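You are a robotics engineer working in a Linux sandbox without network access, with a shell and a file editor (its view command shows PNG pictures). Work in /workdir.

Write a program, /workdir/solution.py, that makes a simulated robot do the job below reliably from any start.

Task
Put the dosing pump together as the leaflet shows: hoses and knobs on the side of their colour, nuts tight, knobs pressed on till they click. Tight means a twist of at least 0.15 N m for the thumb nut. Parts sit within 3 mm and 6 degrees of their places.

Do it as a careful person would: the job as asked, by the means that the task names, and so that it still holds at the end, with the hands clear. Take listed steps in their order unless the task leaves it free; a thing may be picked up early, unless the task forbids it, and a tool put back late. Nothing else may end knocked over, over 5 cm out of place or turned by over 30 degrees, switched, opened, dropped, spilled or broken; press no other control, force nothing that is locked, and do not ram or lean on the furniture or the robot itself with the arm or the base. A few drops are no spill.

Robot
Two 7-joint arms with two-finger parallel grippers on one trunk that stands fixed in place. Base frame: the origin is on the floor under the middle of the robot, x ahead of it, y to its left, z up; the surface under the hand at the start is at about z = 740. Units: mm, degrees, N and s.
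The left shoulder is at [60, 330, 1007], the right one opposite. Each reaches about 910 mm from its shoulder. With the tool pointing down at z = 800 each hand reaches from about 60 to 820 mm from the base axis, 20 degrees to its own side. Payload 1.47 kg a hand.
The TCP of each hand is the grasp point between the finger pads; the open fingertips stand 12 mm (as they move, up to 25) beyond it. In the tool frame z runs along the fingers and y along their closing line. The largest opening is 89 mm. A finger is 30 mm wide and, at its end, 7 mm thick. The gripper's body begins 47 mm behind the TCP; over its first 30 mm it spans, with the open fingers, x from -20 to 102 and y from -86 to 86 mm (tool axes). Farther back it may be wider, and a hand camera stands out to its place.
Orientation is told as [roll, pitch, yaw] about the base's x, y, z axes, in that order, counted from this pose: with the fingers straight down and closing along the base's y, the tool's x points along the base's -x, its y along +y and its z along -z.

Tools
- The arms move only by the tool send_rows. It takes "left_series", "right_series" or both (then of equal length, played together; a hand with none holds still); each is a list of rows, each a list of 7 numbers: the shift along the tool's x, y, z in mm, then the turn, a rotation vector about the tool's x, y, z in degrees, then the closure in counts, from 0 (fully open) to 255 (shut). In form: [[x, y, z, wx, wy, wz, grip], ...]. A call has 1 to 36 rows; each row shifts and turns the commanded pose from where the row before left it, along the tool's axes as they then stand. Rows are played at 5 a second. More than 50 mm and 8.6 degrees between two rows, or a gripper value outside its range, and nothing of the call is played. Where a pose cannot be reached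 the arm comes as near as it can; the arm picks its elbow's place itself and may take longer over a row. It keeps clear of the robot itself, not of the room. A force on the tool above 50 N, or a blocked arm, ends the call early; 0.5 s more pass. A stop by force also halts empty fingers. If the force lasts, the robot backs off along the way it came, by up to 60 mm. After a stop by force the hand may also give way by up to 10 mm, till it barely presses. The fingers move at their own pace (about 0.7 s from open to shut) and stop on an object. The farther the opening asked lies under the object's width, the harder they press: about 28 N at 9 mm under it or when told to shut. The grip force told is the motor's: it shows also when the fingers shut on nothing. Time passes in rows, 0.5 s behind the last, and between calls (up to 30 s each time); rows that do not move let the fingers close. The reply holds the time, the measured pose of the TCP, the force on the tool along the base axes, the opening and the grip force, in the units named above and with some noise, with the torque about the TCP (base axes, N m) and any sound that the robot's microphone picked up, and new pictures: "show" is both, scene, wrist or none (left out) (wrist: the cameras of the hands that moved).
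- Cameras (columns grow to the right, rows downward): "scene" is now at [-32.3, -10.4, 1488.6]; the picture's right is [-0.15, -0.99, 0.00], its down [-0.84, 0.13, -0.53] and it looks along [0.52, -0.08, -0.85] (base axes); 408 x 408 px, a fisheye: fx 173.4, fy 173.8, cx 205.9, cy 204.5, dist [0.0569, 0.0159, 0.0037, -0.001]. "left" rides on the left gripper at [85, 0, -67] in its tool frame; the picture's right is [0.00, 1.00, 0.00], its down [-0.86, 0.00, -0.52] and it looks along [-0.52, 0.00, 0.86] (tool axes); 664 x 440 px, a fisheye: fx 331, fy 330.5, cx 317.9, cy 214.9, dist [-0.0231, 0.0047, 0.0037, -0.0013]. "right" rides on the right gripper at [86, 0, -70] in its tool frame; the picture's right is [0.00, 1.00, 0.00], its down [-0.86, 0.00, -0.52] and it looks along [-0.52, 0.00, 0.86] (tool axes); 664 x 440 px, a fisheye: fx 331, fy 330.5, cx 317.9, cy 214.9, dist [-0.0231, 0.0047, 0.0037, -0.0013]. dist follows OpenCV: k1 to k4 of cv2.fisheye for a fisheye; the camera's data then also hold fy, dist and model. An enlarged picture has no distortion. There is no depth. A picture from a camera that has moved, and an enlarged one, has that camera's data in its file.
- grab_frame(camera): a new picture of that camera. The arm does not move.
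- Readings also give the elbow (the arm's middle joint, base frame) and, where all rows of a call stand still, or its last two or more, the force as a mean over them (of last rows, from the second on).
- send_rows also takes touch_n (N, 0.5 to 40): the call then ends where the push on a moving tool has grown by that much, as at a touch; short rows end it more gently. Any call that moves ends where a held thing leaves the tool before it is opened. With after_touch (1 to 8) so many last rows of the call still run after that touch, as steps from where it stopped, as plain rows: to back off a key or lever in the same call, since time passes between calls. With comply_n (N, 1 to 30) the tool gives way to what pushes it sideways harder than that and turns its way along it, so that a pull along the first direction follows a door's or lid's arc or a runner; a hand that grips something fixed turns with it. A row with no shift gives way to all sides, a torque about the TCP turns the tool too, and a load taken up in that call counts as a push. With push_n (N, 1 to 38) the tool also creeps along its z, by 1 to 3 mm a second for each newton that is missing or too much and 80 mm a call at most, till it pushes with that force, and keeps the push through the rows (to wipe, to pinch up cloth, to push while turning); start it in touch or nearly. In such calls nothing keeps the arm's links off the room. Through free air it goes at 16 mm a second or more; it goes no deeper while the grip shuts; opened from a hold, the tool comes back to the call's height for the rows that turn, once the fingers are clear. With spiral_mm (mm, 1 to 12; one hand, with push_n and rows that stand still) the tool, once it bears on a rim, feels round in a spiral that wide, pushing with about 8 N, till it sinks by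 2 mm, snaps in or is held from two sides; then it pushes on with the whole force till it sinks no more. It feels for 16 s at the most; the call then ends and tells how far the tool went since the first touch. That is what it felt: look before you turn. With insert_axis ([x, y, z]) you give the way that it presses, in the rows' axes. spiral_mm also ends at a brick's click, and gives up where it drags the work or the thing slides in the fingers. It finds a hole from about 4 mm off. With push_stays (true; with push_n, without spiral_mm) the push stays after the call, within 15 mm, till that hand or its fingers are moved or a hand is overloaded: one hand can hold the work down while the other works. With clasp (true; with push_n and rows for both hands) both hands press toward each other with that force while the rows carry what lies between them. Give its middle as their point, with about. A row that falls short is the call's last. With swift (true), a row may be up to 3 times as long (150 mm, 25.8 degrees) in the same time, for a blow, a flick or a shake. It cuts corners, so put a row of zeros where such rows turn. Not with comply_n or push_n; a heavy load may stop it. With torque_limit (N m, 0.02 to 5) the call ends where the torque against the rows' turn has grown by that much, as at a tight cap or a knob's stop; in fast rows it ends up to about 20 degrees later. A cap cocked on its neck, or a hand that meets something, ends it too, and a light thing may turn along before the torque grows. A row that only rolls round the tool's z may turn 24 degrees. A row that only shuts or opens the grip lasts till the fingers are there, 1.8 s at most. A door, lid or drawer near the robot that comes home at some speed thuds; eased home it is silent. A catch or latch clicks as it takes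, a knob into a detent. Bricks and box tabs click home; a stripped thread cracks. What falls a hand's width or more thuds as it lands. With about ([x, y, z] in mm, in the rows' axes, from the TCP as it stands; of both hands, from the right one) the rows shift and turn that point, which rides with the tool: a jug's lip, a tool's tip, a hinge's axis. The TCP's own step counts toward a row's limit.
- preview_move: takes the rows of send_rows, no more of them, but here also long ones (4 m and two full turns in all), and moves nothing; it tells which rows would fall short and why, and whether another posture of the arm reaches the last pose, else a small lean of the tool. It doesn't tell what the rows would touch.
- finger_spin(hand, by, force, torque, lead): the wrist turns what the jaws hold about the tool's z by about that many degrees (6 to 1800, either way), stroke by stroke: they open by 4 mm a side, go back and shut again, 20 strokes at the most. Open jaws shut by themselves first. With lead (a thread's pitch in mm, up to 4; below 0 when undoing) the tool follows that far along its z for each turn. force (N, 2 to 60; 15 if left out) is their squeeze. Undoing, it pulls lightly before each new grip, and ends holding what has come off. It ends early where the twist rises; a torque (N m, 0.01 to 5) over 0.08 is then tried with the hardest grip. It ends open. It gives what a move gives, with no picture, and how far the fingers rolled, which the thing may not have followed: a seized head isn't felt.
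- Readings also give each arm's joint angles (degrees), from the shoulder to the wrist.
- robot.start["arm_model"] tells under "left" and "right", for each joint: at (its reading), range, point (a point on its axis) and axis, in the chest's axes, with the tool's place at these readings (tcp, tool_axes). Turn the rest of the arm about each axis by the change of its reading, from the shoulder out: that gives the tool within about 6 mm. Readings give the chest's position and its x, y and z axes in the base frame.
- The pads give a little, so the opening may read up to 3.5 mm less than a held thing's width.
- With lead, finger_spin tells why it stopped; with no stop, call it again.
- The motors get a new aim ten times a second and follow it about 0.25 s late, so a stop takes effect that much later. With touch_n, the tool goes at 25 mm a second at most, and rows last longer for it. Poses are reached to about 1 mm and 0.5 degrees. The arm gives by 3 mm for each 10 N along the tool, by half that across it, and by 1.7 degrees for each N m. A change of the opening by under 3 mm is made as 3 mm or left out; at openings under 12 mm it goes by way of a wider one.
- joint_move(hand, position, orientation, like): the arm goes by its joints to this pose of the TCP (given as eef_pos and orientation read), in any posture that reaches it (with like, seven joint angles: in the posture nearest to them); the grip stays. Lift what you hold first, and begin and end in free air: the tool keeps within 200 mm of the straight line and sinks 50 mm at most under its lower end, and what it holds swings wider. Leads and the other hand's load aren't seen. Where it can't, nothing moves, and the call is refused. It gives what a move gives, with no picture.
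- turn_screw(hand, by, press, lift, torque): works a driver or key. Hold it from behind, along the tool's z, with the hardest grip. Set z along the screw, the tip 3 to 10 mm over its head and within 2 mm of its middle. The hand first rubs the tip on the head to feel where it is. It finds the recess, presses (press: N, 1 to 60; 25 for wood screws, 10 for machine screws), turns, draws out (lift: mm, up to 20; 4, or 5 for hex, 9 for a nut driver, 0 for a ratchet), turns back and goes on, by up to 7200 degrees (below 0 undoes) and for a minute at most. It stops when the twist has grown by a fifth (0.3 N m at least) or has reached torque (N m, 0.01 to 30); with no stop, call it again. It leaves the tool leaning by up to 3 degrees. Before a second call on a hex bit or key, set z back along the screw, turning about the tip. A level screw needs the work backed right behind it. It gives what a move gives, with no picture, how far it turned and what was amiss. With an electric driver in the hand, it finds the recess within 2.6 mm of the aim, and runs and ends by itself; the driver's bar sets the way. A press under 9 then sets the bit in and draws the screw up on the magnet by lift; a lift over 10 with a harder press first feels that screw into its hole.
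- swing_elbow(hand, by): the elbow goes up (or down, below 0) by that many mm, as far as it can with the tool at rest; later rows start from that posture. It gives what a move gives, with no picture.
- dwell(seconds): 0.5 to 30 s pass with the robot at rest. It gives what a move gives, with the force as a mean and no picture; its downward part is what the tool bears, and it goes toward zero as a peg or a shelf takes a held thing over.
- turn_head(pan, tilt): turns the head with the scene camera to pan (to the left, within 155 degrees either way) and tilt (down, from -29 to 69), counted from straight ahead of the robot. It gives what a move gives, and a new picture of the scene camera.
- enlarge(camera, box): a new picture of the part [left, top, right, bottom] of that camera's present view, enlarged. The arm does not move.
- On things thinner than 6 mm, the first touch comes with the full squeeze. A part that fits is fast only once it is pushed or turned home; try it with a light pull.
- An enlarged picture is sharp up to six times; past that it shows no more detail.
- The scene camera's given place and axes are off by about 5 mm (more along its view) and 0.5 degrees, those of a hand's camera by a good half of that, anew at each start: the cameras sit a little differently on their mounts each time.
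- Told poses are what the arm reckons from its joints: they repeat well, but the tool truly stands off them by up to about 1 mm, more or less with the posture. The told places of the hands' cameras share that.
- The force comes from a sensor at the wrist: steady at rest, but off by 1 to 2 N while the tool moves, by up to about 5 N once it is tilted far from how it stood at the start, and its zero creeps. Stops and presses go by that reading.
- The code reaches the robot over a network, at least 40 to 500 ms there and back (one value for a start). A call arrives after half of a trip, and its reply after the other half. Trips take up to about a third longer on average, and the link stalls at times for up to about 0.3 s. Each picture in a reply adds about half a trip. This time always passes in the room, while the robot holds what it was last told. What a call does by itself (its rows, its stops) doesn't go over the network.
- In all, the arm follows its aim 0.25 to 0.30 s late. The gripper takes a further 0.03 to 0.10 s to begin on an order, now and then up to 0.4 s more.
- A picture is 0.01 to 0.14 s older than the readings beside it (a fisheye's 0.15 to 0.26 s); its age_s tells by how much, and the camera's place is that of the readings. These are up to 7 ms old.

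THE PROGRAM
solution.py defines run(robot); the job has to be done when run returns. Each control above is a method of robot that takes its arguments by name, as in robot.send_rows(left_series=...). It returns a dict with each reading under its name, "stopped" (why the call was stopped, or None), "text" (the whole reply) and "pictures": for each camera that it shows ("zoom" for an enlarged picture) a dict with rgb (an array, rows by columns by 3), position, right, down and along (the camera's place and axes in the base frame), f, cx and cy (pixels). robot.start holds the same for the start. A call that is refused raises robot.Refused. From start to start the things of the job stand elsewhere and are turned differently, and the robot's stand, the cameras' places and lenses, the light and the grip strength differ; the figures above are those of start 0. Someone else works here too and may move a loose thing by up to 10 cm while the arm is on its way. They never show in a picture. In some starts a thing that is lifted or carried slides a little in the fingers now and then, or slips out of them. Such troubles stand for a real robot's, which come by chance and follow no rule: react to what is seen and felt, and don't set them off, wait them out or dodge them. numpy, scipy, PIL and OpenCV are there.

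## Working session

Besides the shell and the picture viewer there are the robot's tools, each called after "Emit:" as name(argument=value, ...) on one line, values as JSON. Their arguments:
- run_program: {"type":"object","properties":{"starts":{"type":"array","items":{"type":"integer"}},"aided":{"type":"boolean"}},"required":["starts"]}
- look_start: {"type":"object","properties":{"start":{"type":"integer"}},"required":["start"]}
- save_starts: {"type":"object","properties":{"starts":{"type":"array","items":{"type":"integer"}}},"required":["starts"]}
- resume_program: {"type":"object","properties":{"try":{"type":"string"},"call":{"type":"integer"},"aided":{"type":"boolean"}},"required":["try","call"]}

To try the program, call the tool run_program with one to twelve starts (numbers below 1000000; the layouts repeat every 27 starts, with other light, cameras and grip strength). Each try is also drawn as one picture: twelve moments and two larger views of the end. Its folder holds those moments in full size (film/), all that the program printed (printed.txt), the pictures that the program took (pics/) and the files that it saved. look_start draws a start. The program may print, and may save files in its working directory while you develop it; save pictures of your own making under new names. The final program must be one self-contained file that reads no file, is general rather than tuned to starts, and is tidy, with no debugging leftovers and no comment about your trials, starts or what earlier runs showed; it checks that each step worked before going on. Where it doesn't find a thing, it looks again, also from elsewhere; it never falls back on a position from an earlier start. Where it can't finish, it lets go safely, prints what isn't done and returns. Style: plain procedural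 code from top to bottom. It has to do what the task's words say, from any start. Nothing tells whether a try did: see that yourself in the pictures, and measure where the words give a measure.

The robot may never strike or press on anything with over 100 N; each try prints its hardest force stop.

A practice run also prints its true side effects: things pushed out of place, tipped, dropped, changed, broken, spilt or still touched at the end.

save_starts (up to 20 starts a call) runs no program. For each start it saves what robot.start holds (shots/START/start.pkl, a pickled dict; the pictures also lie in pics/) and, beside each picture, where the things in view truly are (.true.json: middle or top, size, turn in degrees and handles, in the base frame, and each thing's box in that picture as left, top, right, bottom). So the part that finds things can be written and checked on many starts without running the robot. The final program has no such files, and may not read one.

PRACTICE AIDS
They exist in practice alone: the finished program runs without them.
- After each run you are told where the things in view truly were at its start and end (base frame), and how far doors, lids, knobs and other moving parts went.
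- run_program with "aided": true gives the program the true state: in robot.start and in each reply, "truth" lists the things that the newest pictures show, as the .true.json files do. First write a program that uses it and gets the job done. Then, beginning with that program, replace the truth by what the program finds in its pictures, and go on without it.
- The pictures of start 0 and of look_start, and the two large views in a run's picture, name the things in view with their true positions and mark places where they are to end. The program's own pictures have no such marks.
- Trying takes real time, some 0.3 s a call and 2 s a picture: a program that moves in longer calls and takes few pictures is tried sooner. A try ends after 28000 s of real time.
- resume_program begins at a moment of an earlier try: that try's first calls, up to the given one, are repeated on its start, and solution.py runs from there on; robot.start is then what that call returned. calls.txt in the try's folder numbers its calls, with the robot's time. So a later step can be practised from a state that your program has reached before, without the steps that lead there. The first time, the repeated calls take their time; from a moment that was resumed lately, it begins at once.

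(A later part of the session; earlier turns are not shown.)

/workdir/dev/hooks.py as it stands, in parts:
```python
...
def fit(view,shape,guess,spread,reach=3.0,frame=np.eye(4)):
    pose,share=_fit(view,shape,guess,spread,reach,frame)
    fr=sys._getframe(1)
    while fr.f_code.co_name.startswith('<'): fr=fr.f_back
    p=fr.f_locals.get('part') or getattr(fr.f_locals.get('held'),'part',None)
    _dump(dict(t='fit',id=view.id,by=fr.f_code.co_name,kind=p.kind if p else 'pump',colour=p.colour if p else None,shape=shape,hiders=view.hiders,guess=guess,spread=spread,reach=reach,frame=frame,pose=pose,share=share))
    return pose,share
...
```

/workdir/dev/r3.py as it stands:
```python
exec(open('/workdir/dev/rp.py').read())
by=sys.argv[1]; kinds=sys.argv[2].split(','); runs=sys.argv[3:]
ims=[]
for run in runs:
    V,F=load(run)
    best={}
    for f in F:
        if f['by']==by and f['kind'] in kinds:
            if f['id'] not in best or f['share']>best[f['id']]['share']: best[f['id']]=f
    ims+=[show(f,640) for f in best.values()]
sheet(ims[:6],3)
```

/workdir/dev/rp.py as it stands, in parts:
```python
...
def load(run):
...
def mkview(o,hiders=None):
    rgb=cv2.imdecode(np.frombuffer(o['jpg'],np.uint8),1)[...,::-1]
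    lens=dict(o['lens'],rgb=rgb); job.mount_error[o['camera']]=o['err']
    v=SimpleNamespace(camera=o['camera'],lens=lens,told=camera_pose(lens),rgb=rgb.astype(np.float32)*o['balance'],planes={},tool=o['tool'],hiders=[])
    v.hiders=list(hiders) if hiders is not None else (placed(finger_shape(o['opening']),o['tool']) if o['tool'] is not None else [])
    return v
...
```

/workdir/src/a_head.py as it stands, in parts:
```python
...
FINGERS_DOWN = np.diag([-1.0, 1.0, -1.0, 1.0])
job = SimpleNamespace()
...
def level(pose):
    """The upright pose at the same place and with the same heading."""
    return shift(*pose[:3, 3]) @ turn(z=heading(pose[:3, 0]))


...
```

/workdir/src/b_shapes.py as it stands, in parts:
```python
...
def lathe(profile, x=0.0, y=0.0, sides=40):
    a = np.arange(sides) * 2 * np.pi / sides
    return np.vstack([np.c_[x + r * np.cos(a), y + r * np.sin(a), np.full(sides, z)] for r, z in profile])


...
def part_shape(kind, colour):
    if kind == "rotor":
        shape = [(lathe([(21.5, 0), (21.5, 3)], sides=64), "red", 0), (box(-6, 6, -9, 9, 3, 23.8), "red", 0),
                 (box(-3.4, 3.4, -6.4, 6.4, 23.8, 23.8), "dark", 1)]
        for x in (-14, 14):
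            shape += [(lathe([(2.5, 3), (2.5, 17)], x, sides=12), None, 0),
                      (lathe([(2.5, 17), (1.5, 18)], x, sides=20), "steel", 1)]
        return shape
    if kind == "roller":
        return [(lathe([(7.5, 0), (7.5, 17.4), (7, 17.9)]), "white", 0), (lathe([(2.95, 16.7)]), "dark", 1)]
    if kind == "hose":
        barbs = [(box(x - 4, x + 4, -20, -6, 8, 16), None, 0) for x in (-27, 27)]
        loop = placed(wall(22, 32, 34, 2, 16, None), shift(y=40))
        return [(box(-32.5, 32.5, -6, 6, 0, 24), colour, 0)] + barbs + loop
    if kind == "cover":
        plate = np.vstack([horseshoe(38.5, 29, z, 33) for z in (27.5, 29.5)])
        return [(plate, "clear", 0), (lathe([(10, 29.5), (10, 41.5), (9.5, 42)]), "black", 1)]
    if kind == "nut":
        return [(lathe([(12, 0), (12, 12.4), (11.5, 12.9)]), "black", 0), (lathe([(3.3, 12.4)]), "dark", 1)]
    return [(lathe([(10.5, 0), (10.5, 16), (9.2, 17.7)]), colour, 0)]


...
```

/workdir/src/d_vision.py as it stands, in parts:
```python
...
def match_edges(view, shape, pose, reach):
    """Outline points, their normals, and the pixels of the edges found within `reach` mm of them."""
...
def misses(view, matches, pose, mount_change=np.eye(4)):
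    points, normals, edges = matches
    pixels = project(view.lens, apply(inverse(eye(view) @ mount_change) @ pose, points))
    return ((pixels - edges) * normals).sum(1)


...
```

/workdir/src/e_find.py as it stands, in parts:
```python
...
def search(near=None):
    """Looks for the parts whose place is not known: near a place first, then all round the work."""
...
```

View /workdir/v.png

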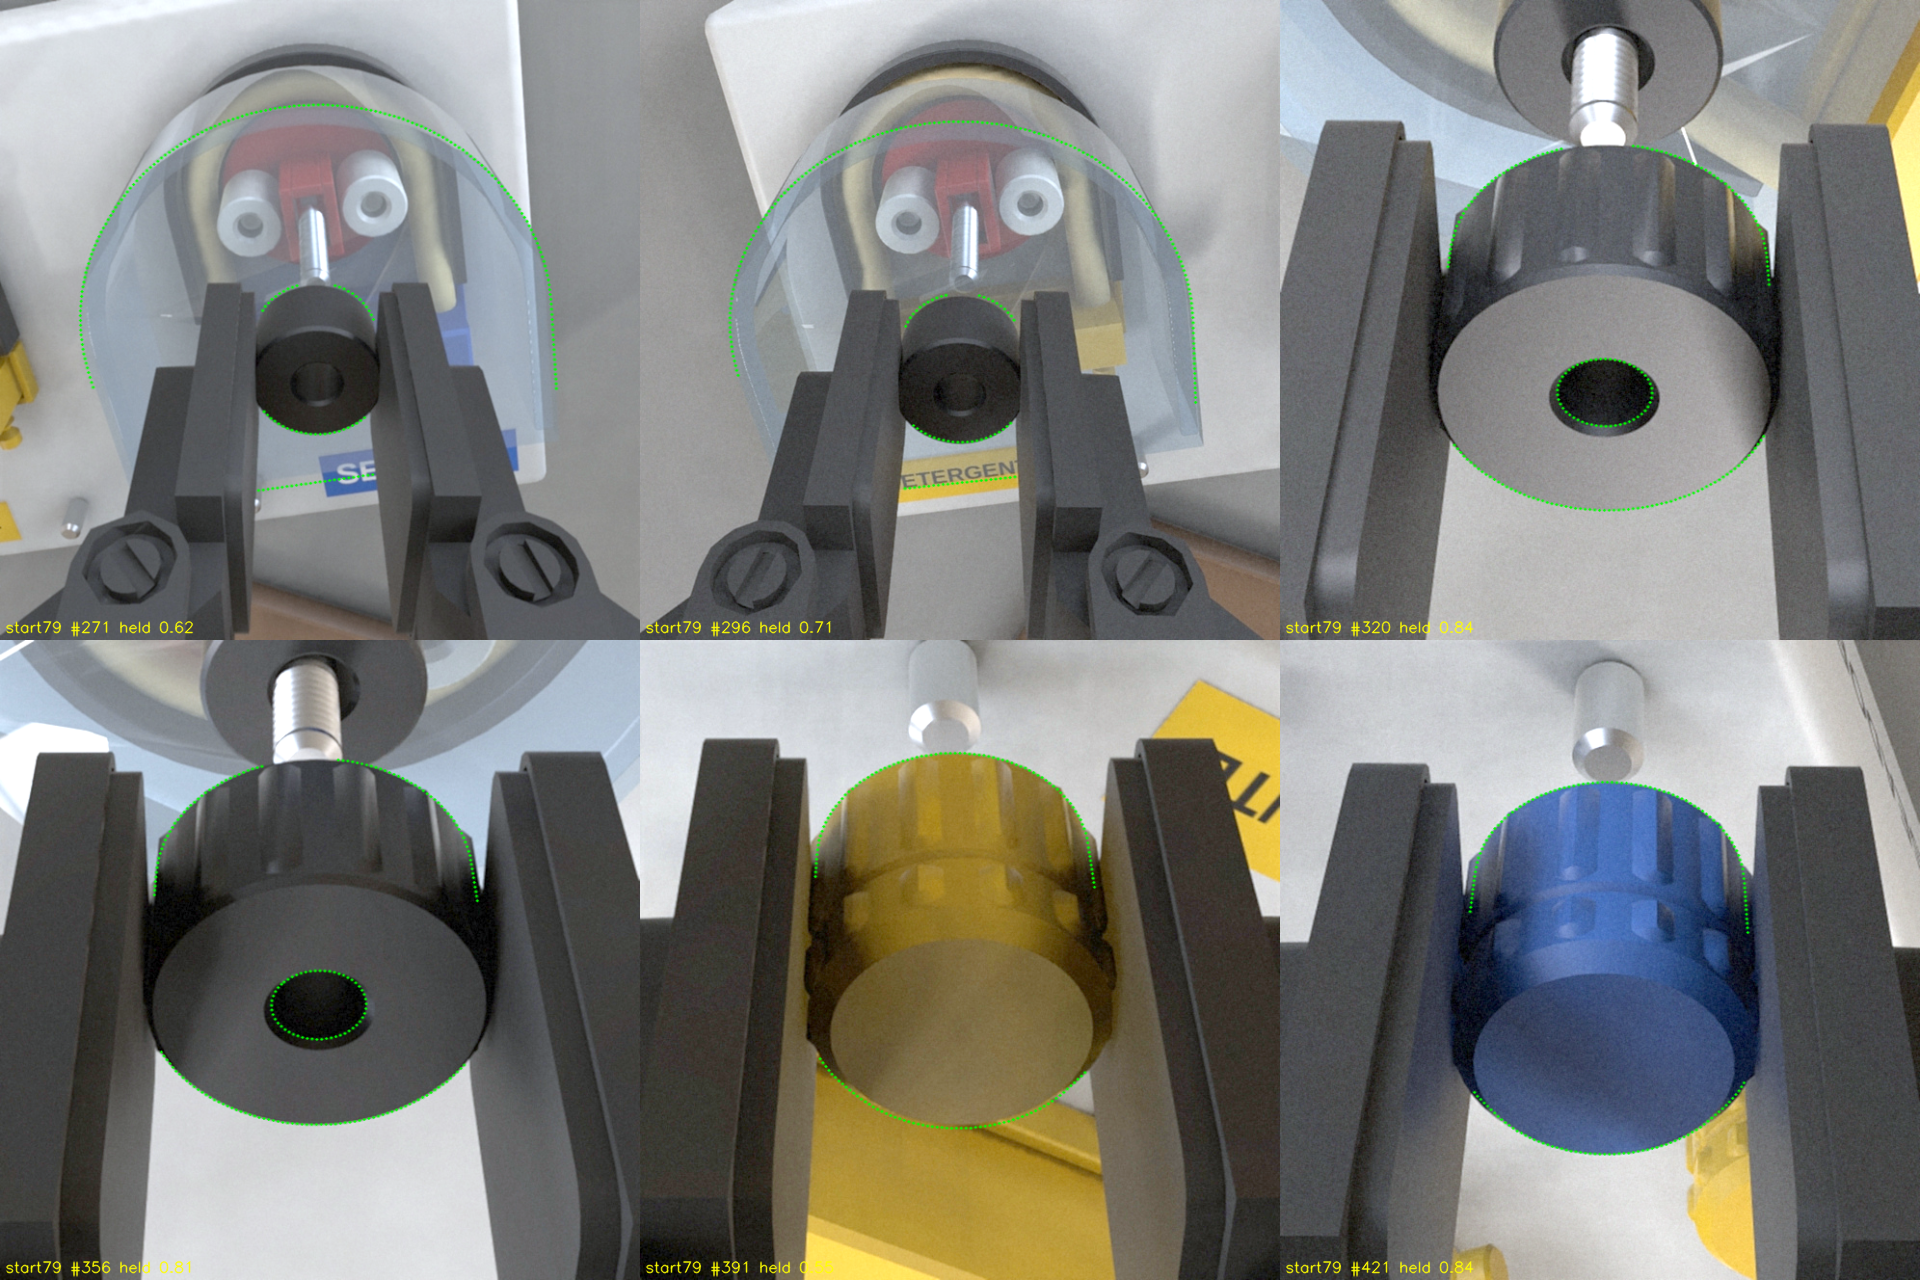

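```bash
cd /workdir && cat > dev/prof.py <<'E'
exec(open('/workdir/dev/rp.py').read())
from scipy.optimize import least_squares
kind=sys.argv[1]
M={'nut':(lambda p,c:[(lathe([(p[0]-p[1],0),(p[0],p[1]),(p[0],p[2]-p[3]),(p[0]-p[3],p[2])]),'black',0),(lathe([(p[4],p[5])]),'dark',1)],[12,0.6,13,0.6,3.3,12.4]),
   'knob':(lambda p,c:[(lathe([(p[0]-p[1],0),(p[0],p[1]),(p[0],p[2]-p[3]),(p[0]-p[3],p[2])]),c,0)],[10.8,0.6,18,1.6]),
   'roller':(lambda p,c:[(lathe([(p[0]-p[1],0),(p[0],p[1]),(p[0],p[2]-p[3]),(p[0]-p[3],p[2])]),'white',0),(lathe([(p[4],p[5])]),'dark',1)],[7.5,0.4,18,0.5,2.95,16.7])}
mk,p0=M[kind]; p=np.array(p0,float)
D=[]
for run in sorted(glob.glob('runs/015_start*')):
    V,F=load(run); n=0
    for f in F:
        if f['by']=='sight_loose' and f['kind']==kind and f['reach']<2 and f['share']>.6 and abs(f['pose'][2,3]-744)<.1 and n<2:
            v=mkview(f['v'],f['hiders']); v.E=f['v']['err']; v.rgb=v.rgb; D.append((v,f['pose'],f['colour'])); n+=1
print(len(D))
def cost(p,free=False):
    R=[];S=[]
    for v,pose,c in D:
        job.mount_error[v.camera]=v.E
        sh=mk(p,c); q,s=fit(v,sh,pose,[2,2,5 if free else 0,0,0,0],0.8)
        m=misses(v,match_edges(v,sh,q,0.6),q)*np.linalg.norm(pose[:3,3]-v.told[:3,3])/v.lens['f']
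        R.append(np.mean(np.log1p((np.nan_to_num(m,nan=.6)/.15)**2))); S.append(np.r_[(q-pose)[:3,3]@level(v.tool@FINGERS_DOWN)[:3,:3],s])
    return np.mean(R),np.array(S)
c,S=cost(p); print(p,c)
for step in (0.3,0.15,0.1):
    for it in range(2):
        for i in range(len(p)):
            for d in (step,-step):
                q=p.copy(); q[i]+=d
                if q[i]<0: continue
                c2,_=cost(q)
                if c2<c: p,c=q,c2; break
    print(p.round(2),c)
S=cost(p,True)[1]; print('free',S.mean(0).round(2),S.std(0).round(2))
S=cost(p)[1]; print('fixed',S.mean(0).round(2),S.std(0).round(2))
E
(python3 dev/prof.py nut > /tmp/n.txt & python3 dev/prof.py knob > /tmp/k.txt; wait; python3 dev/prof.py roller; cat /tmp/n.txt /tmp/k.txt)
```

```text
16
[ 7.5   0.4  18.    0.5   2.95 16.7 ] 0.27058173449744227
[ 7.5   0.1  17.7   0.5   2.95 16.7 ] 0.19324898661878803
[ 7.5   0.25 17.85  0.5   2.95 16.85] 0.1639502674123855
[ 7.5   0.25 17.95  0.5   2.95 16.85] 0.15857555251123528
free [-0.22 -0.    0.13  0.97] [0.11 0.01 0.14 0.03]
fixed [-0.12 -0.    0.    0.97] [0.01 0.   0.   0.03]
14
[12.   0.6 13.   0.6  3.3 12.4] 0.6516271897662741
[12.   0.3 12.7  0.6  3.3 12.4] 0.6194359680612311
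[12.    0.45 12.85  0.6   3.3  12.4 ] 0.5930314931509235
[12.    0.55 12.85  0.6   3.3  12.4 ] 0.5927115781485782
free [ 0.24  0.01 -0.23  0.86] [0.28 0.04 0.33 0.03]
fixed [0.06 0.01 0.   0.88] [0.03 0.03 0.   0.04]
14
[10.8  0.6 18.   1.6] 1.3967911399429265
[10.5  0.9 18.   1.6] 0.7486558008152143
[10.5  0.9 18.   1.6] 0.7486558008152143
[10.5  1.  18.   1.6] 0.7465264919294751
free [-0.37  0.   -0.04  0.8 ] [0.3  0.03 0.35 0.05]
fixed [-0.36  0.    0.    0.81] [0.09 0.03 0.   0.04]
```

```bash
cd /workdir && python3 - <<'E'
import re
s=open('src/b_shapes.py').read()
s=s.replace('''[(lathe([(7.5, 0), (7.5, 17.4), (7, 17.9)]), "white", 0), (lathe([(2.95, 16.7)]), "dark", 1)]''','''[(lathe([(7.25, 0), (7.5, 0.25), (7.5, 17.5), (7, 18)]), "white", 0), (lathe([(2.95, 16.85)]), "dark", 1)]''')
s=s.replace('''[(lathe([(12, 0), (12, 12.4), (11.5, 12.9)]), "black", 0), (lathe([(3.3, 12.4)]), "dark", 1)]''','''[(lathe([(11.4, 0), (12, 0.6), (12, 12.3), (11.4, 12.9)]), "black", 0), (lathe([(3.3, 12.4)]), "dark", 1)]''')
s=s.replace('''[(lathe([(10.5, 0), (10.5, 16), (9.2, 17.7)]), colour, 0)]''','''[(lathe([(9.5, 0), (10.5, 1), (10.5, 16.4), (8.9, 18)]), colour, 0)]''')
open('src/b_shapes.py','w').write(s)
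E
python3 dev/r3.py sight_held rotor,hose runs/015_start79 runs/015_start61; cp v.png v2.png;  python3 dev/r3.py sight_seated rotor,hose runs/015_start55 runs/015_start61
```

```text
(no output)
```

View /workdir/v2.png

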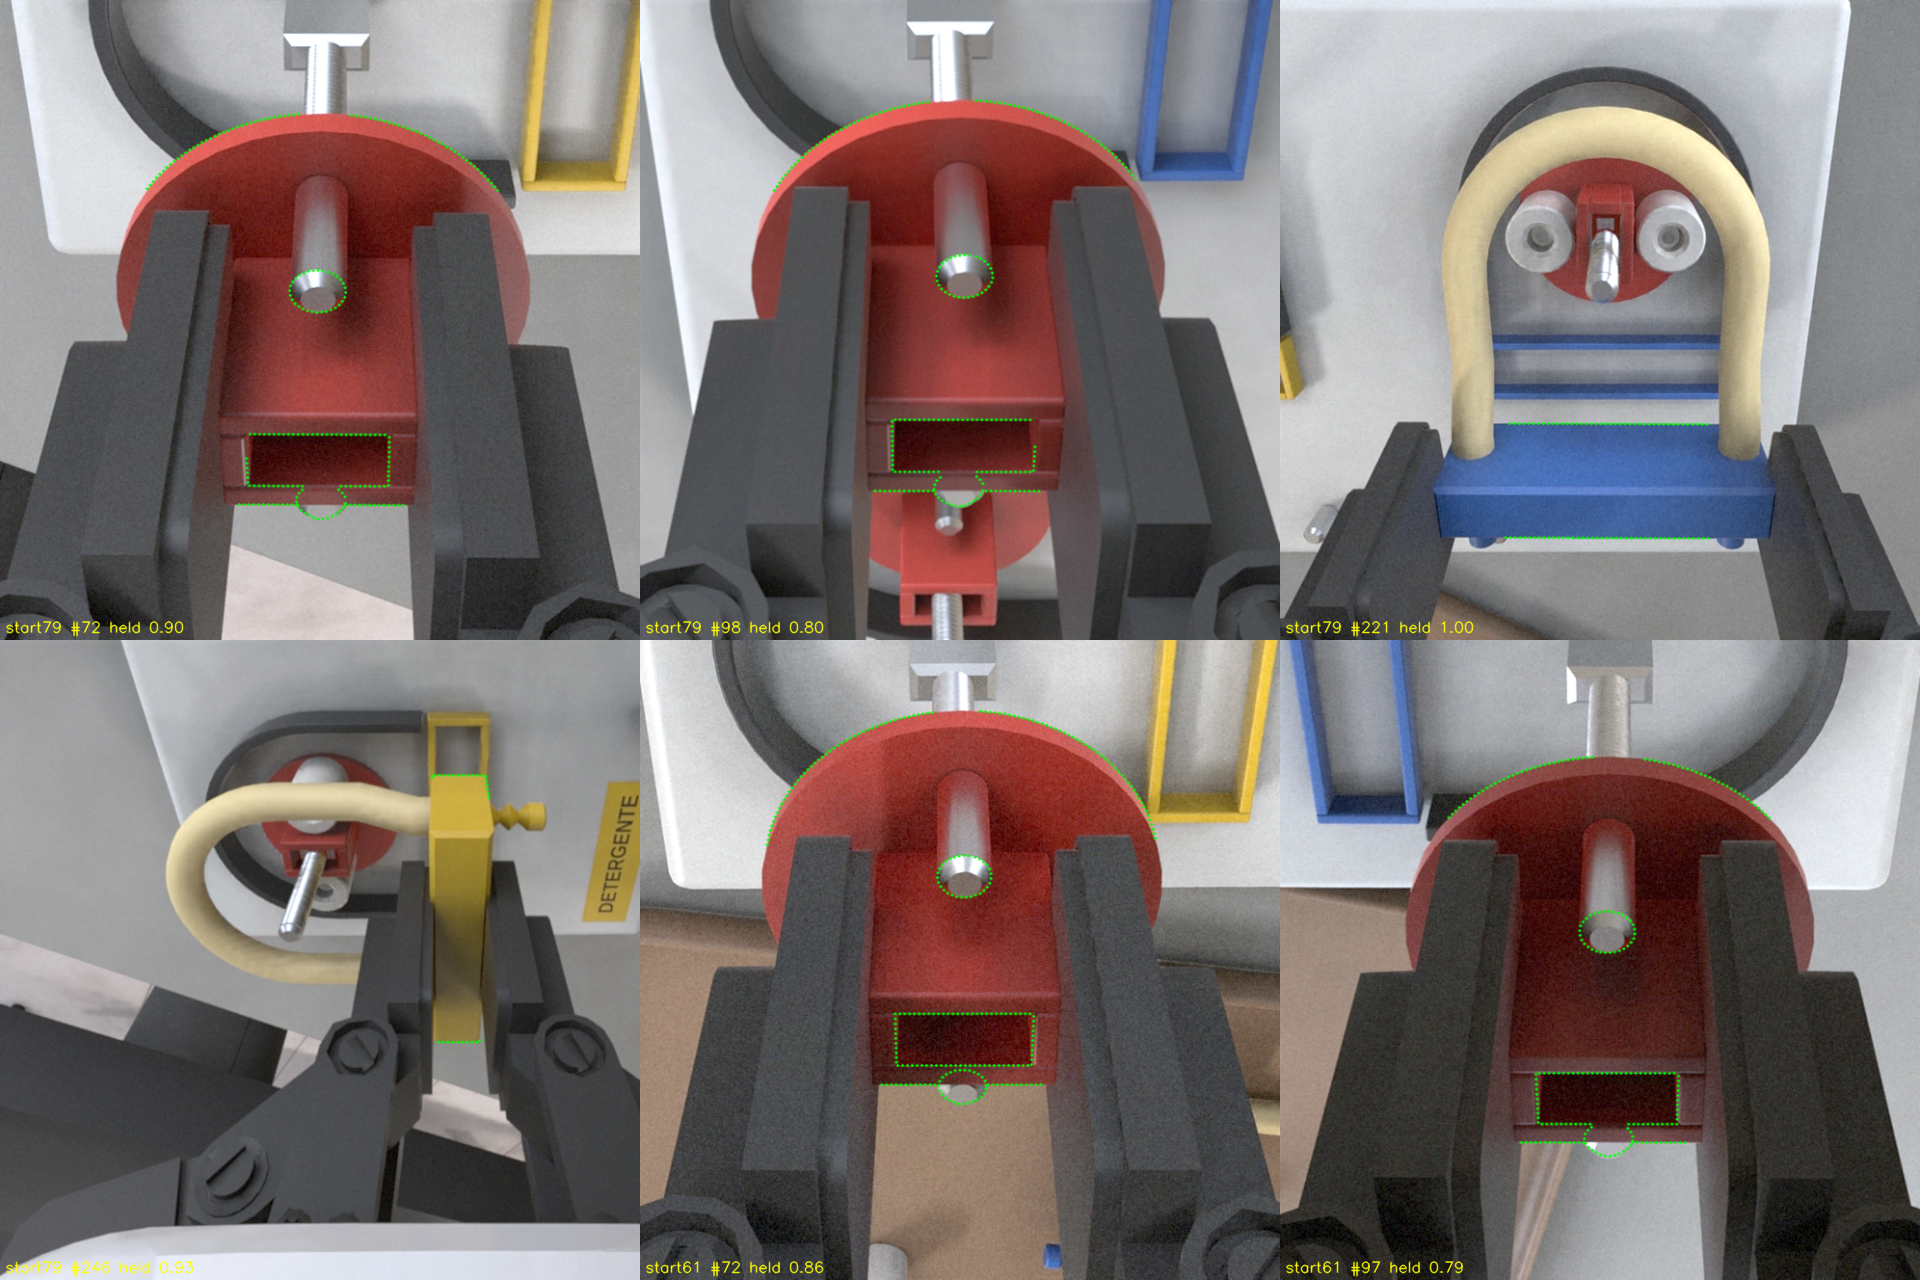

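View /workdir/v.png

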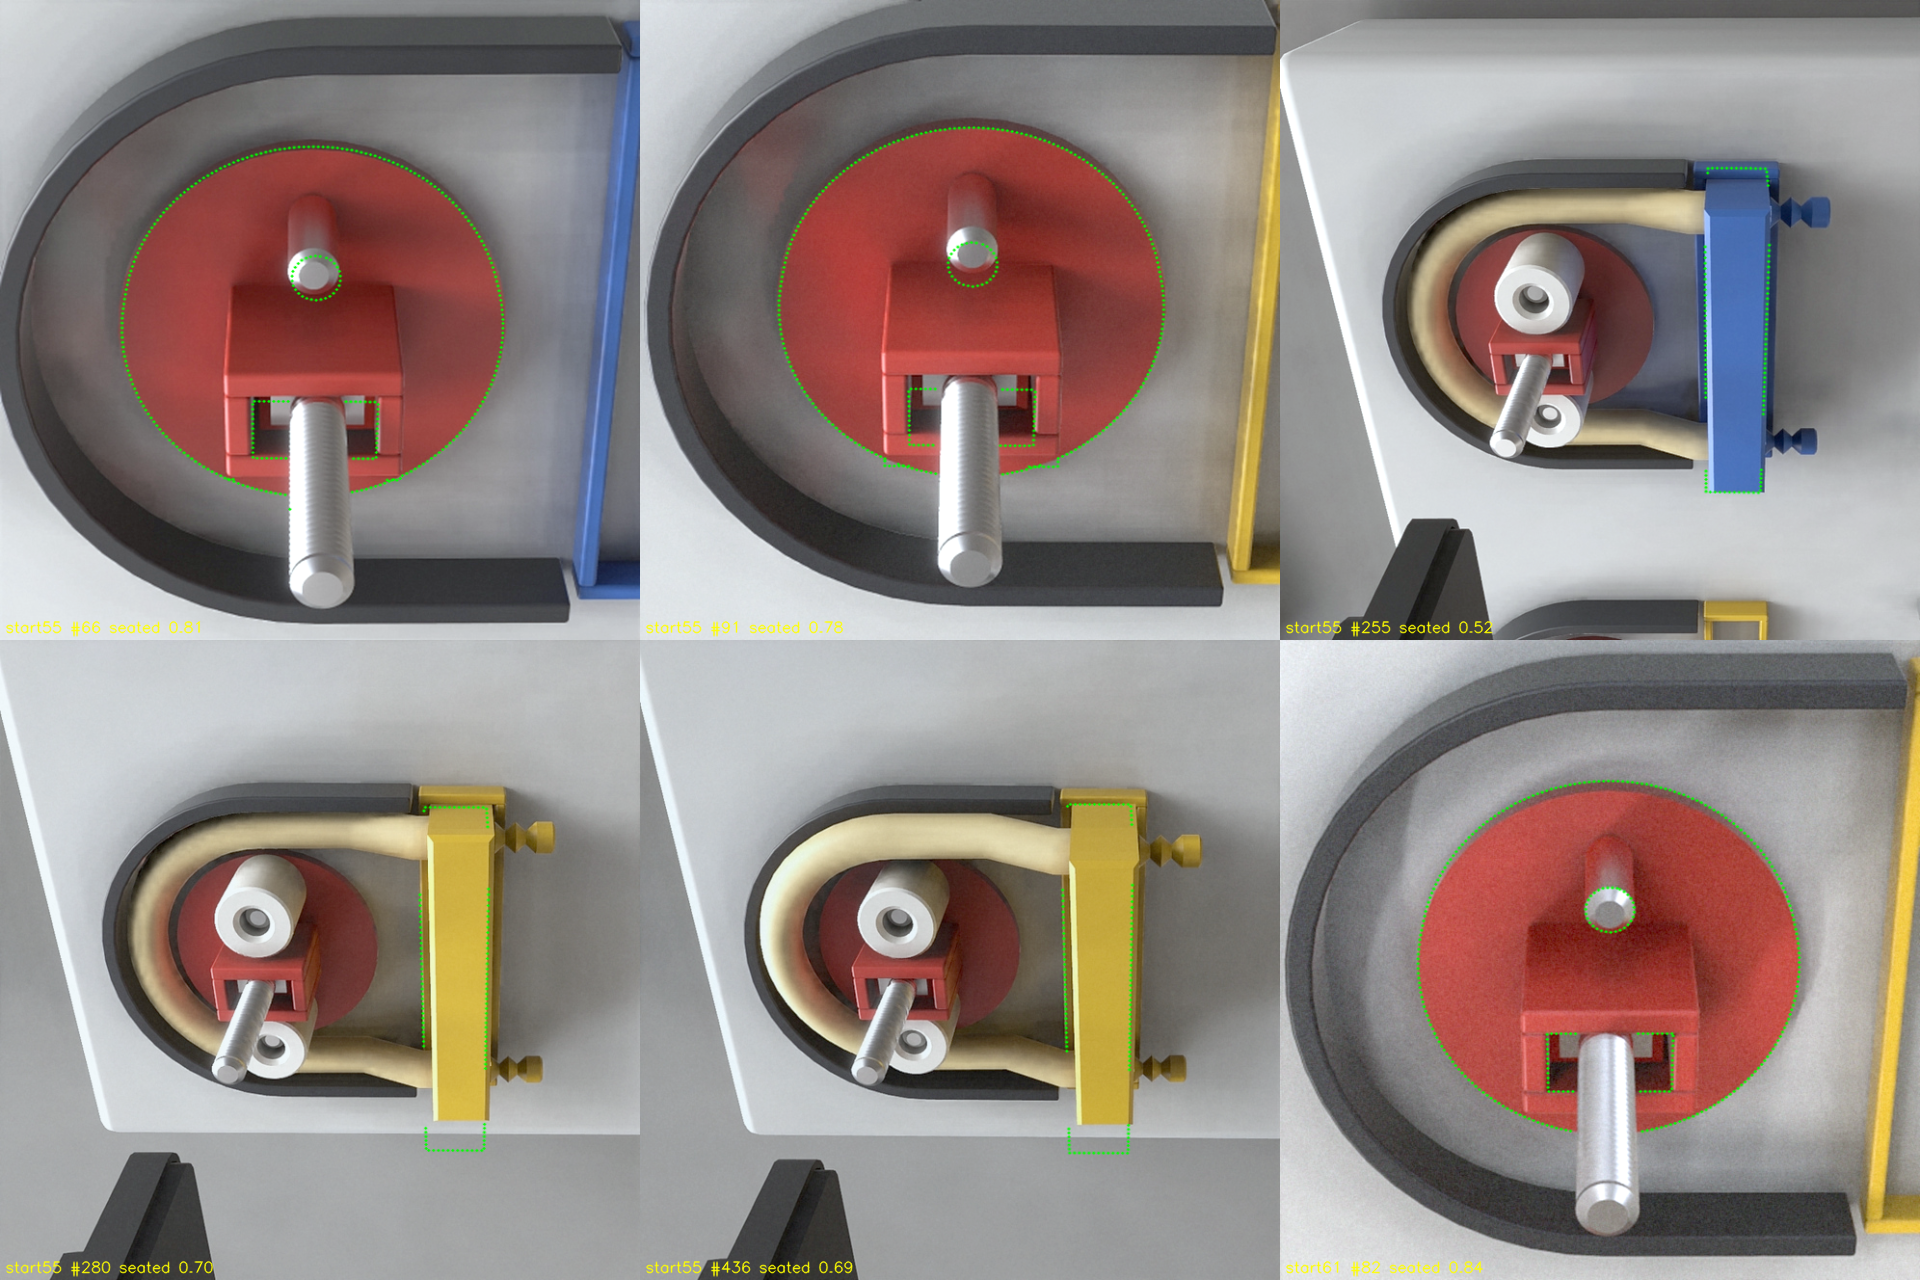

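```bash
cd /workdir && grep -il -E "leaves|left the|slipp|thud" runs/*/log.txt runs/*/printed.txt 2>/dev/null; grep -i -h -E "leaves|left the|slipp|thud" runs/*/log.txt runs/*/printed.txt 2>/dev/null | cut -c1-250 | sort | uniq | head -30; grep -h "   >" runs/01[345]*/log.txt | sed -E 's/^\[[0-9|]+\] +> //; s/-?[0-9]+(\.[0-9]+)?/N/g; s/(left|right)/H/g' | cut -c1-330 | sort | uniq -c | sort -rn | head -30
```

```text
runs/015_start66/log.txt
runs/012_start0/printed.txt
[354]    > send_rows ['stopped in row 1 (left hand): the held thing left the tool; the commanded pose is now the measured one']
[98|52]    > send_rows ['stopped in row 28 (right hand): the held thing left the tool; the commanded pose is now the measured one']
     71 send_rows ['the H tool went since the first touch: [N, N, N]', 'stopped in row N (H hand): it sank and bears again, or is held from two sides; the commanded pose is now the measured one']
     62 send_rows ["stopped in row N (H hand): the force on the tool changed by as much as was asked; the commanded pose now lies on the row's line, as far along as t"]
     54 send_rows ["stopped in row N (H hand): the force on the tool changed by as much as was asked; the commanded pose now lies on the row's line, as far along as "]
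     40 send_rows ["stopped in row N (H hand): the force on the tool changed by as much as was asked; the commanded pose now lies on the row's line, as far along as th"]
     28 finger_spin ['fingers rolled: N', 'strokes: N']
     27 send_rows ['the H tool went since the first touch: [N, N, N]']
     14 finger_spin ['fingers rolled: N', 'strokes: N', 'stopped: the twist at the wrist rose to the torque asked for']
      7 send_rows ['heard: snap', "stopped in row N (H hand): the force on the tool changed by as much as was asked; the commanded pose now lies on the row's line, as far along as t"]
      7 send_rows ['heard: snap', "stopped in row N (H hand): the force on the tool changed by as much as was asked; the commanded pose now lies on the row's line, as far along as "]
      1 send_rows ['stopped in row N (H hand): the held thing H the tool; the commanded pose is now the measured one']
```

```bash
cd /workdir && sed -n 1,60p runs/015_start66/log.txt | cut -c1-220 | tail -42; grep -B8 -A8 "left the tool" runs/012_start0/printed.txt | cut -c1-220
```

```text
[83|46] pump [-0.11 -0.18  0.04] [ 0.03  0.05 -0.01] 0.94
[87|49] pump [-0.08  0.02  0.07] [ 0.04  0.05 -0.03] 0.93
[98|52]    > send_rows ['stopped in row 28 (right hand): the held thing left the tool; the commanded pose is now the measured one']
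[107|59] spot pump 0.7 0.94 [642.1 -90.9 792. ]
[107|59] drawn [-120.    0.    0.] [642. -91. 792.] -93
[112|62] pump [-0.04 -0.52 -0.09] [ 0.03  0.02 -0.03] 0.95
[116|65] pump [-0.18 -0.18  0.3 ] [0.03 0.02 0.  ] 0.94
[131|75] spot pump 0.67 0.93 [611.9 -92.3 791.8]
[131|75] drawn [-30.   0.   0.] [612. -92. 792.] -92
[131|75] == install rotor blue right [ 669. -310.  744.] 180 [0. 0. 0.] 32 1.28
[137|78] loose rotor 5 [-0.35 -0.16  0.  ] 4.4 0.95
[141|81] loose rotor 1.5 [-0.18 -0.02  0.  ] -3.1 0.09
[141|81] LOST rotor [ 668. -309.  744.]
[147|85] found rotor None [ 707. -309.  744.] 90 [0.92]
[147|85] == install rotor blue right [ 707. -309.  744.] 180 [0. 0. 0.] 32 1.47
[152|88] loose rotor 5 [-0.34  0.71  0.  ] 5.1 0.94
[156|91] loose rotor 1.5 [-0.35 -0.25  0.  ] -0.0 0.94
[160|93] grip 17.8 27.5 [-0.4 -0.3 -0.1] [ 0.6 -0.6  0.8]
[167|98] held rotor ([-0.5, -0.2, -0.7], [-0.1, 0.0], 0.93) ([1.9, 0.1, -0.2], [2.3, -0.0], 0.44) ([-2.2, -0.9, 10.1], [1.1, -0.0], 0.33) ([-0.2, -0.1, -1.1], [-0.6, -0.0], 0.88)
[167|99] pump [ 0.26 -0.91  0.09] [ 0.05  0.02 -0.05] 0.78
[169|100] lined [-0.04  0.06 56.31]
[177|101]    > send_rows ["stopped in row 32 (right hand): the force on the tool changed by as much as was asked; the commanded pose now lies on the row's line, as far along as "]
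[177|101] down [-0.34  0.05 -0.69] [ 0.1 -0.5  0. ]
[183|107] pump [-0.13  0.11 -0.1 ] [ 0.01  0.04 -0.03] 0.8
[183|108] seated rotor 0 ([0.1, 0.6, -0.3], [0.1, -0.2, 0.0], 0.81) ([1.4, 0.6, -1.7], [0.1, 1.9, 0.0], 0.81) ([-1.0, 0.5, 5.9], [-0.2, -0.1, 0.0], 0.45)
[183|108] == install rotor yellow left [666. 121. 744.] 180 [  0.   0. 180.] 32 2.53
[193|113] loose rotor 5 [ 1.51 -1.47  0.  ] -0.2 0.96
[197|116] loose rotor 1.5 [-0.1   0.05  0.  ] 0.1 0.88
[202|118] grip 17.8 27.7 [0.1 0.4 0.2] [-0.3  0.1  0. ]
[210|123] held rotor ([0.7, -0.0, 0.1], [-0.1, -0.0], 0.8) ([-1.4, -0.0, 3.5], [2.2, -0.0], 0.58) ([-1.7, 0.6, 8.8], [1.3, -0.0], 0.17) ([-1.1, -0.0, -0.0], [5.8, -0.0], 0.49)
[210|124] pump [ 0.72 -1.29  0.21] [ 0.01 -0.06 -0.14] 0.79
[212|125] lined [ 0.08 -0.15 56.  ]
[220|126]    > send_rows ["stopped in row 32 (left hand): the force on the tool changed by as much as was asked; the commanded pose now lies on the row's line, as far along as t"]
[220|126] down [0.11 0.51 0.2 ] [-0.2  0.3  0.6]
[226|132] pump [ 0.03 -0.03 -0.18] [-0.03 -0.08  0.01] 0.81
[226|133] seated rotor 0 ([0.3, -0.1, 0.0], [0.0, -0.0, -0.0], 0.79) ([-0.8, -0.1, -0.9], [0.0, -2.5, 0.9], 0.79) ([-0.6, -0.1, -0.6], [-0.0, -2.8, 0.9], 0.78)
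[226|133] == install roller yellow left [694. 184. 744.] 160 [0. 0. 0.] 29 2.24
[231|137] loose roller 5 [ 0.18 -0.33  0.  ] 0.0 0.98
[235|140] loose roller 1.5 [-0.01 -0.23  0.  ] 0.0 0.98
[240|142] grip 14.0 27.8 [0.2 0.2 0.2] [-0.4 -0.4  0.5]
[248|147] held roller ([4.9, -0.0, -3.2], [-3.1, -0.0], 0.68) ([1.4, 0.0, -0.2], [0.1, -0.0], 0.59) ([-0.2, 0.1, 5.3], [0.8, -0.0], 0.2) ([0.1, 0.3, -3.7], [0.8, -0.0], 0.14)
[248|148] pump [-0.1   0.07  0.29] [-0.01  0.01 -0.03] 0.83
[316]    over [ 2.  4. 36.] yaw -140 tilt 0 open 19.6 at [550.0, -2.0, 878.0]
[319]    hover [ 3.  4. 36.] yaw -140 tilt 0 open 19.6 at [550.0, -2.0, 878.0]
[322]    back [ 3.  3. 36.] yaw -140 tilt 0 open 19.6 at [635.0, -280.0, 877.0]
[326]    down [ 3.  4. 36.] yaw -140 tilt 0 open 19.6 at [636.0, -280.0, 769.0]
[330] == nut left [500. 371. 744.]
[340] MOVED at 25 [85. 27.  0.] {'name': 'thumb nut', 'centre': [585.0, 398.0, 750.0], 'size': [25.0, 25.0, 13.0], 'yaw': -85.0, 'tilt': 0, 'foot_top_z': [744.0, 757.0]}
[351]    > send_rows ["stopped in row 3 (left hand): the force on the tool changed by as much as was asked; the commanded pose now lies on the row's line, as far along as the tool got"]
[353]    grip [ 1. -0. 47.] yaw -80 tilt 0 open 0.0 at [585.0, 398.0, 750.0]
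[354]    > send_rows ['stopped in row 1 (left hand): the held thing left the tool; the commanded pose is now the measured one']
[354]    up [-0. -0. 53.] yaw -80 tilt 0 open 0.0 at [585.0, 398.0, 750.0]
[361]    LOST [  0.  -0. 185.] yaw -80 tilt 0 open 87.6 at [585.0, 398.0, 750.0]
[361] == nut right [ 500. -265.  744.]
[376]    grip [-0.  0. 21.] yaw -100 tilt 0 open 24.4 at [500.0, -265.0, 751.0]
[379]    up [-0.  0. 22.] yaw -100 tilt 0 open 24.4 at [499.0, -265.0, 864.0]
[382]    over [-0. -1. 22.] yaw -101 tilt 0 open 24.4 at [548.0, 3.0, 863.0]
[385]    hover [-1.  0. 22.] yaw -101 tilt 0 open 24.4 at [548.0, 2.0, 863.0]
[389]    back [-1.  0. 22.] yaw -101 tilt 0 open 24.4 at [499.0, -266.0, 864.0]
```

```bash
cd /workdir && ls runs | tr '\n' ' '; echo; grep -H -E "LOST|MOVED" runs/*/printed.txt runs/*/log.txt | cut -c1-200
```

```text
002_start1 004_start0 005_start0 006_start0 007_start0 008_start12 009_start5 010_start5 011_start11 011_start16 011_start4 012_start0 012_start11 012_start13 012_start14 012_start16 012_start20 012_start21 012_start24 012_start3 012_start31 012_start38 012_start4 013_start12 013_start15 013_start18 013_start19 013_start22 013_start25 013_start28 013_start29 013_start33 013_start36 013_start7 013_start8 014_start54 014_start66 014_start69 014_start79 015_start55 015_start56 015_start57 015_start61 015_start62 015_start66 015_start69 015_start79 016_start79 
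runs/012_start0/printed.txt:[340] MOVED at 25 [85. 27.  0.] {'name': 'thumb nut', 'centre': [585.0, 398.0, 750.0], 'size': [25.0, 25.0, 13.0], 'yaw': -85.0, 'tilt': 0, 'foot_top_z': [744.0, 757.0]}
runs/012_start0/printed.txt:[361]    LOST [  0.  -0. 185.] yaw -80 tilt 0 open 87.6 at [585.0, 398.0, 750.0]
runs/012_start13/printed.txt:[40] MOVED at 60 [19. -8.  0.] {'name': 'pump rotor', 'centre': [543.0, -254.0, 756.0], 'size': [43.0, 43.0, 24.0], 'yaw': -95.0, 'tilt': 0, 'foot_top_z': [744.0, 768.0]}
runs/012_start13/printed.txt:[44] MOVED at 121 [18. -8.  0.] {'name': 'pump rotor', 'centre': [561.0, -262.0, 756.0], 'size': [43.0, 43.0, 24.0], 'yaw': -94.0, 'tilt': 0, 'foot_top_z': [744.0, 768.0]}
runs/012_start14/printed.txt:[84] MOVED at 60 [50.  0.  0.] {'name': 'pump roller', 'centre': [545.0, 185.0, 753.0], 'size': [15.0, 15.0, 18.0], 'yaw': -90.0, 'tilt': 0, 'foot_top_z': [744.0, 762.0]}
runs/012_start20/printed.txt:[169] MOVED at 25 [50.  4.  0.] {'name': 'pump roller', 'centre': [546.0, -371.0, 753.0], 'size': [15.0, 15.0, 18.0], 'yaw': -85.0, 'tilt': 0, 'foot_top_z': [744.0, 762.0]
runs/012_start38/printed.txt:[70] MOVED at 25 [50.  9.  0.] {'name': 'pump roller', 'centre': [547.0, 228.0, 753.0], 'size': [15.0, 15.0, 18.0], 'yaw': -80.0, 'tilt': 0, 'foot_top_z': [744.0, 762.0]}
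runs/015_start55/log.txt:[828|407] LOST hose [512. -47. 800.]
runs/015_start56/log.txt:[84|49] LOST rotor [ 566. -299.  744.]
runs/015_start66/log.txt:[141|81] LOST rotor [ 668. -309.  744.]
runs/015_start69/log.txt:[746|359] LOST nut [ 552. -332.  744.]
```

```bash
cd /workdir && python3 - <<'E'
import glob,re,numpy as np
n=0
for f in sorted(glob.glob('runs/01[23]*/printed.txt')):
    kind=None;prev=None
    for l in open(f):
        if '==' in l: kind=l.strip()[:40]; prev=None
        m=re.match(r'\[(\d+)\]\s+(\w+) \[(.*?)\] yaw (\S+) tilt (\S+) open (\S+)',l)
        if m:
            v=np.array(m[3].split(),float)
            if m[2]=='grip': n+=1
            if prev is not None and (np.linalg.norm(v-prev)>2.5 or abs(float(m[5])-pt)>3): print(f[5:17],kind,'|',l.strip()[:90],'| was',prev,pt)
            prev=v; pt=float(m[5])
print(n)
E
```

```text
012_start0/p [330] == nut left [500. 371. 744.] | [354]    up [-0. -0. 53.] yaw -80 tilt 0 open 0.0 at [585.0, 398.0, 750.0] | was [ 1. -0. 47.] 0.0
012_start0/p [330] == nut left [500. 371. 744.] | [361]    LOST [  0.  -0. 185.] yaw -80 tilt 0 open 87.6 at [585.0, 398.0, 750.0] | was [-0. -0. 53.] 0.0
012_start11/ [8] == rotor right [529. 159. 744.] | [21]    up [-0. -0. 26.] yaw 180 tilt 0 open 18.1 at [528.0, 159.0, 866.0] | was [ 0.  0. 23.] 0.0
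012_start11/ [171] == hose left [615. 189. 744.] | [190]    over [-0. 28. 29.] yaw -180 tilt 0 open 12.0 at [572.0, -76.0, 864.0] | was [-0. 27. 25.] 0.0
012_start11/ [202] == hose right [ 614. -273.  744.] | [226]    back [-1. 27. 30.] yaw -180 tilt 1 open 12.0 at [641.0, -278.0, 863.0] | was [-0. 27. 25.] 0.0
012_start16/ [7] == rotor left [525. 221. 744.] | [18]    up [ 1. -0. 29.] yaw 0 tilt 0 open 18.0 at [525.0, 220.0, 863.0] | was [ 0. -0. 23.] 0.0
012_start21/ [7] == rotor left [528. 266. 744.] | [25]    over [-0.  0. 29.] yaw 0 tilt 0 open 18.0 at [590.0, 17.0, 864.0] | was [ 0. -1. 23.] 1.0
012_start21/ [186] == hose left [616. 290. 744.] | [214]    back [-0. 28. 28.] yaw 180 tilt 0 open 12.0 at [643.0, 293.0, 865.0] | was [ 1. 27. 25.] 0.0
012_start24/ [8] == rotor left [578. 228. 744.] | [29]    over [-1.  1. 26.] yaw 0 tilt 0 open 18.1 at [605.0, 56.0, 866.0] | was [-0. -1. 23.] 0.0
012_start24/ [44] == rotor right [ 565. -215.  744.] | [72]    back [ 1. -0. 28.] yaw -180 tilt 0 open 18.1 at [564.0, -214.0, 864.0] | was [ 1.  0. 23.] 0.0
012_start24/ [464] == knob right [ 600. -377.  744.] | [494]    back [ 0.  0. 18.] yaw -76 tilt 0 open 21.6 at [600.0, -378.0, 870.0] | was [-0.  1. 21.] 0.0
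012_start3/p [221] == cover left [628. 308. 744.] | [249]    down [ 1.  5. 35.] yaw -161 tilt 4 open 19.6 at [733.0, 108.0, 772.0] | was [ 1.  5. 36.] 0.0
012_start31/ [196] == hose left [605. 185. 744.] | [217]    over [ 0. 28. 28.] yaw -180 tilt 0 open 12.0 at [549.0, 65.0, 865.0] | was [ 1. 27. 25.] 0.0
012_start31/ [309] == cover right [ 630. -380.  744.] | [348]    down [ 1. -5. 42.] yaw -15 tilt 0 open 19.1 at [636.0, -380.0, 765.0] | was [ 0. -4. 39.] 2.0
012_start4/p [158] == hose left [605. 185. 744.] | [180]    back [-2. 26. 31.] yaw -180 tilt 0 open 12.0 at [720.0, 13.0, 862.0] | was [-1. 28. 25.] 0.0
165
```

```bash
cd /workdir && python3 - <<'E'
import glob,re,numpy as np
R=[]
for f in sorted(glob.glob('runs/015*/log.txt')):
    L=None
    for l in open(f):
        if '== install' in l: kind=l.split()[3]; first=True
        m=re.search(r'\] (lined|down) \[(.*?)\]',l)
        if m:
            v=np.array(m[2].split(),float)
            if m[1]=='lined': L=v
            elif first: R.append((kind,*L,*v)); first=False
K=np.array([r[0] for r in R]); A=np.array([r[1:] for r in R])
for name,sel in [('all',np.ones(len(A),bool))]+[(k,K==k) for k in dict.fromkeys(K)]:
    L=A[sel,:2].ravel(); D=A[sel,3:5].ravel()
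    print(name,sel.sum(),'L rms',L.std().round(2),'D rms',D.std().round(2),'slope',(L@D/(L@L)).round(2),'uncorrected',(D+L).std().round(2), np.sort(A[sel,5]).round(1) if name!='all' else '')
E
```

```text
all 118 L rms 0.4 D rms 0.6 slope 0.47 uncorrected 0.82 
rotor 16 L rms 0.3 D rms 0.44 slope -0.04 uncorrected 0.52 [-0.7 -0.5 -0.3 -0.2 -0.1  0.   0.   0.2  0.2  0.2  0.2  0.3  0.4  0.6
 18.6 19. ]
roller 34 L rms 0.24 D rms 0.54 slope -0.16 uncorrected 0.58 [-0.8 -0.7 -0.6 -0.6 -0.4 -0.3 -0.2 -0.2 -0.2 -0.1 -0.1 -0.1 -0.1 -0.1
 -0.  -0.   0.   0.2  0.3  0.3  0.3 11.8 12.7 13.8 14.8 20.9 21.  21.
 21.1 21.1 21.2 21.4 24.4 24.6]
hose 26 L rms 0.64 D rms 0.88 slope 0.81 uncorrected 1.34 [-2.5 -1.1 -0.8 -0.1  0.   0.1  0.4  1.3  1.4  1.9  5.   5.2  5.2  6.
  6.1  6.7  8.5 12.4 14.3 15.8 16.9 17.7 17.9 18.5 22.9 23.1]
cover 14 L rms 0.24 D rms 0.47 slope -0.08 uncorrected 0.53 [-0.2 -0.1 -0.1  0.   0.1  0.1  0.1  0.1  0.3  0.4  0.6  0.7 21.8 26.3]
nut 14 L rms 0.36 D rms 0.5 slope 0.05 uncorrected 0.63 [3.9 5.8 5.8 5.8 5.9 5.9 6.  6.  6.  6.1 6.1 6.3 6.4 7.3]
knob 14 L rms 0.36 D rms 0.31 slope 0.18 uncorrected 0.54 [1.  1.2 1.5 1.5 1.6 8.1 8.2 8.4 8.4 8.5 8.7 8.8 8.8 8.8]
```

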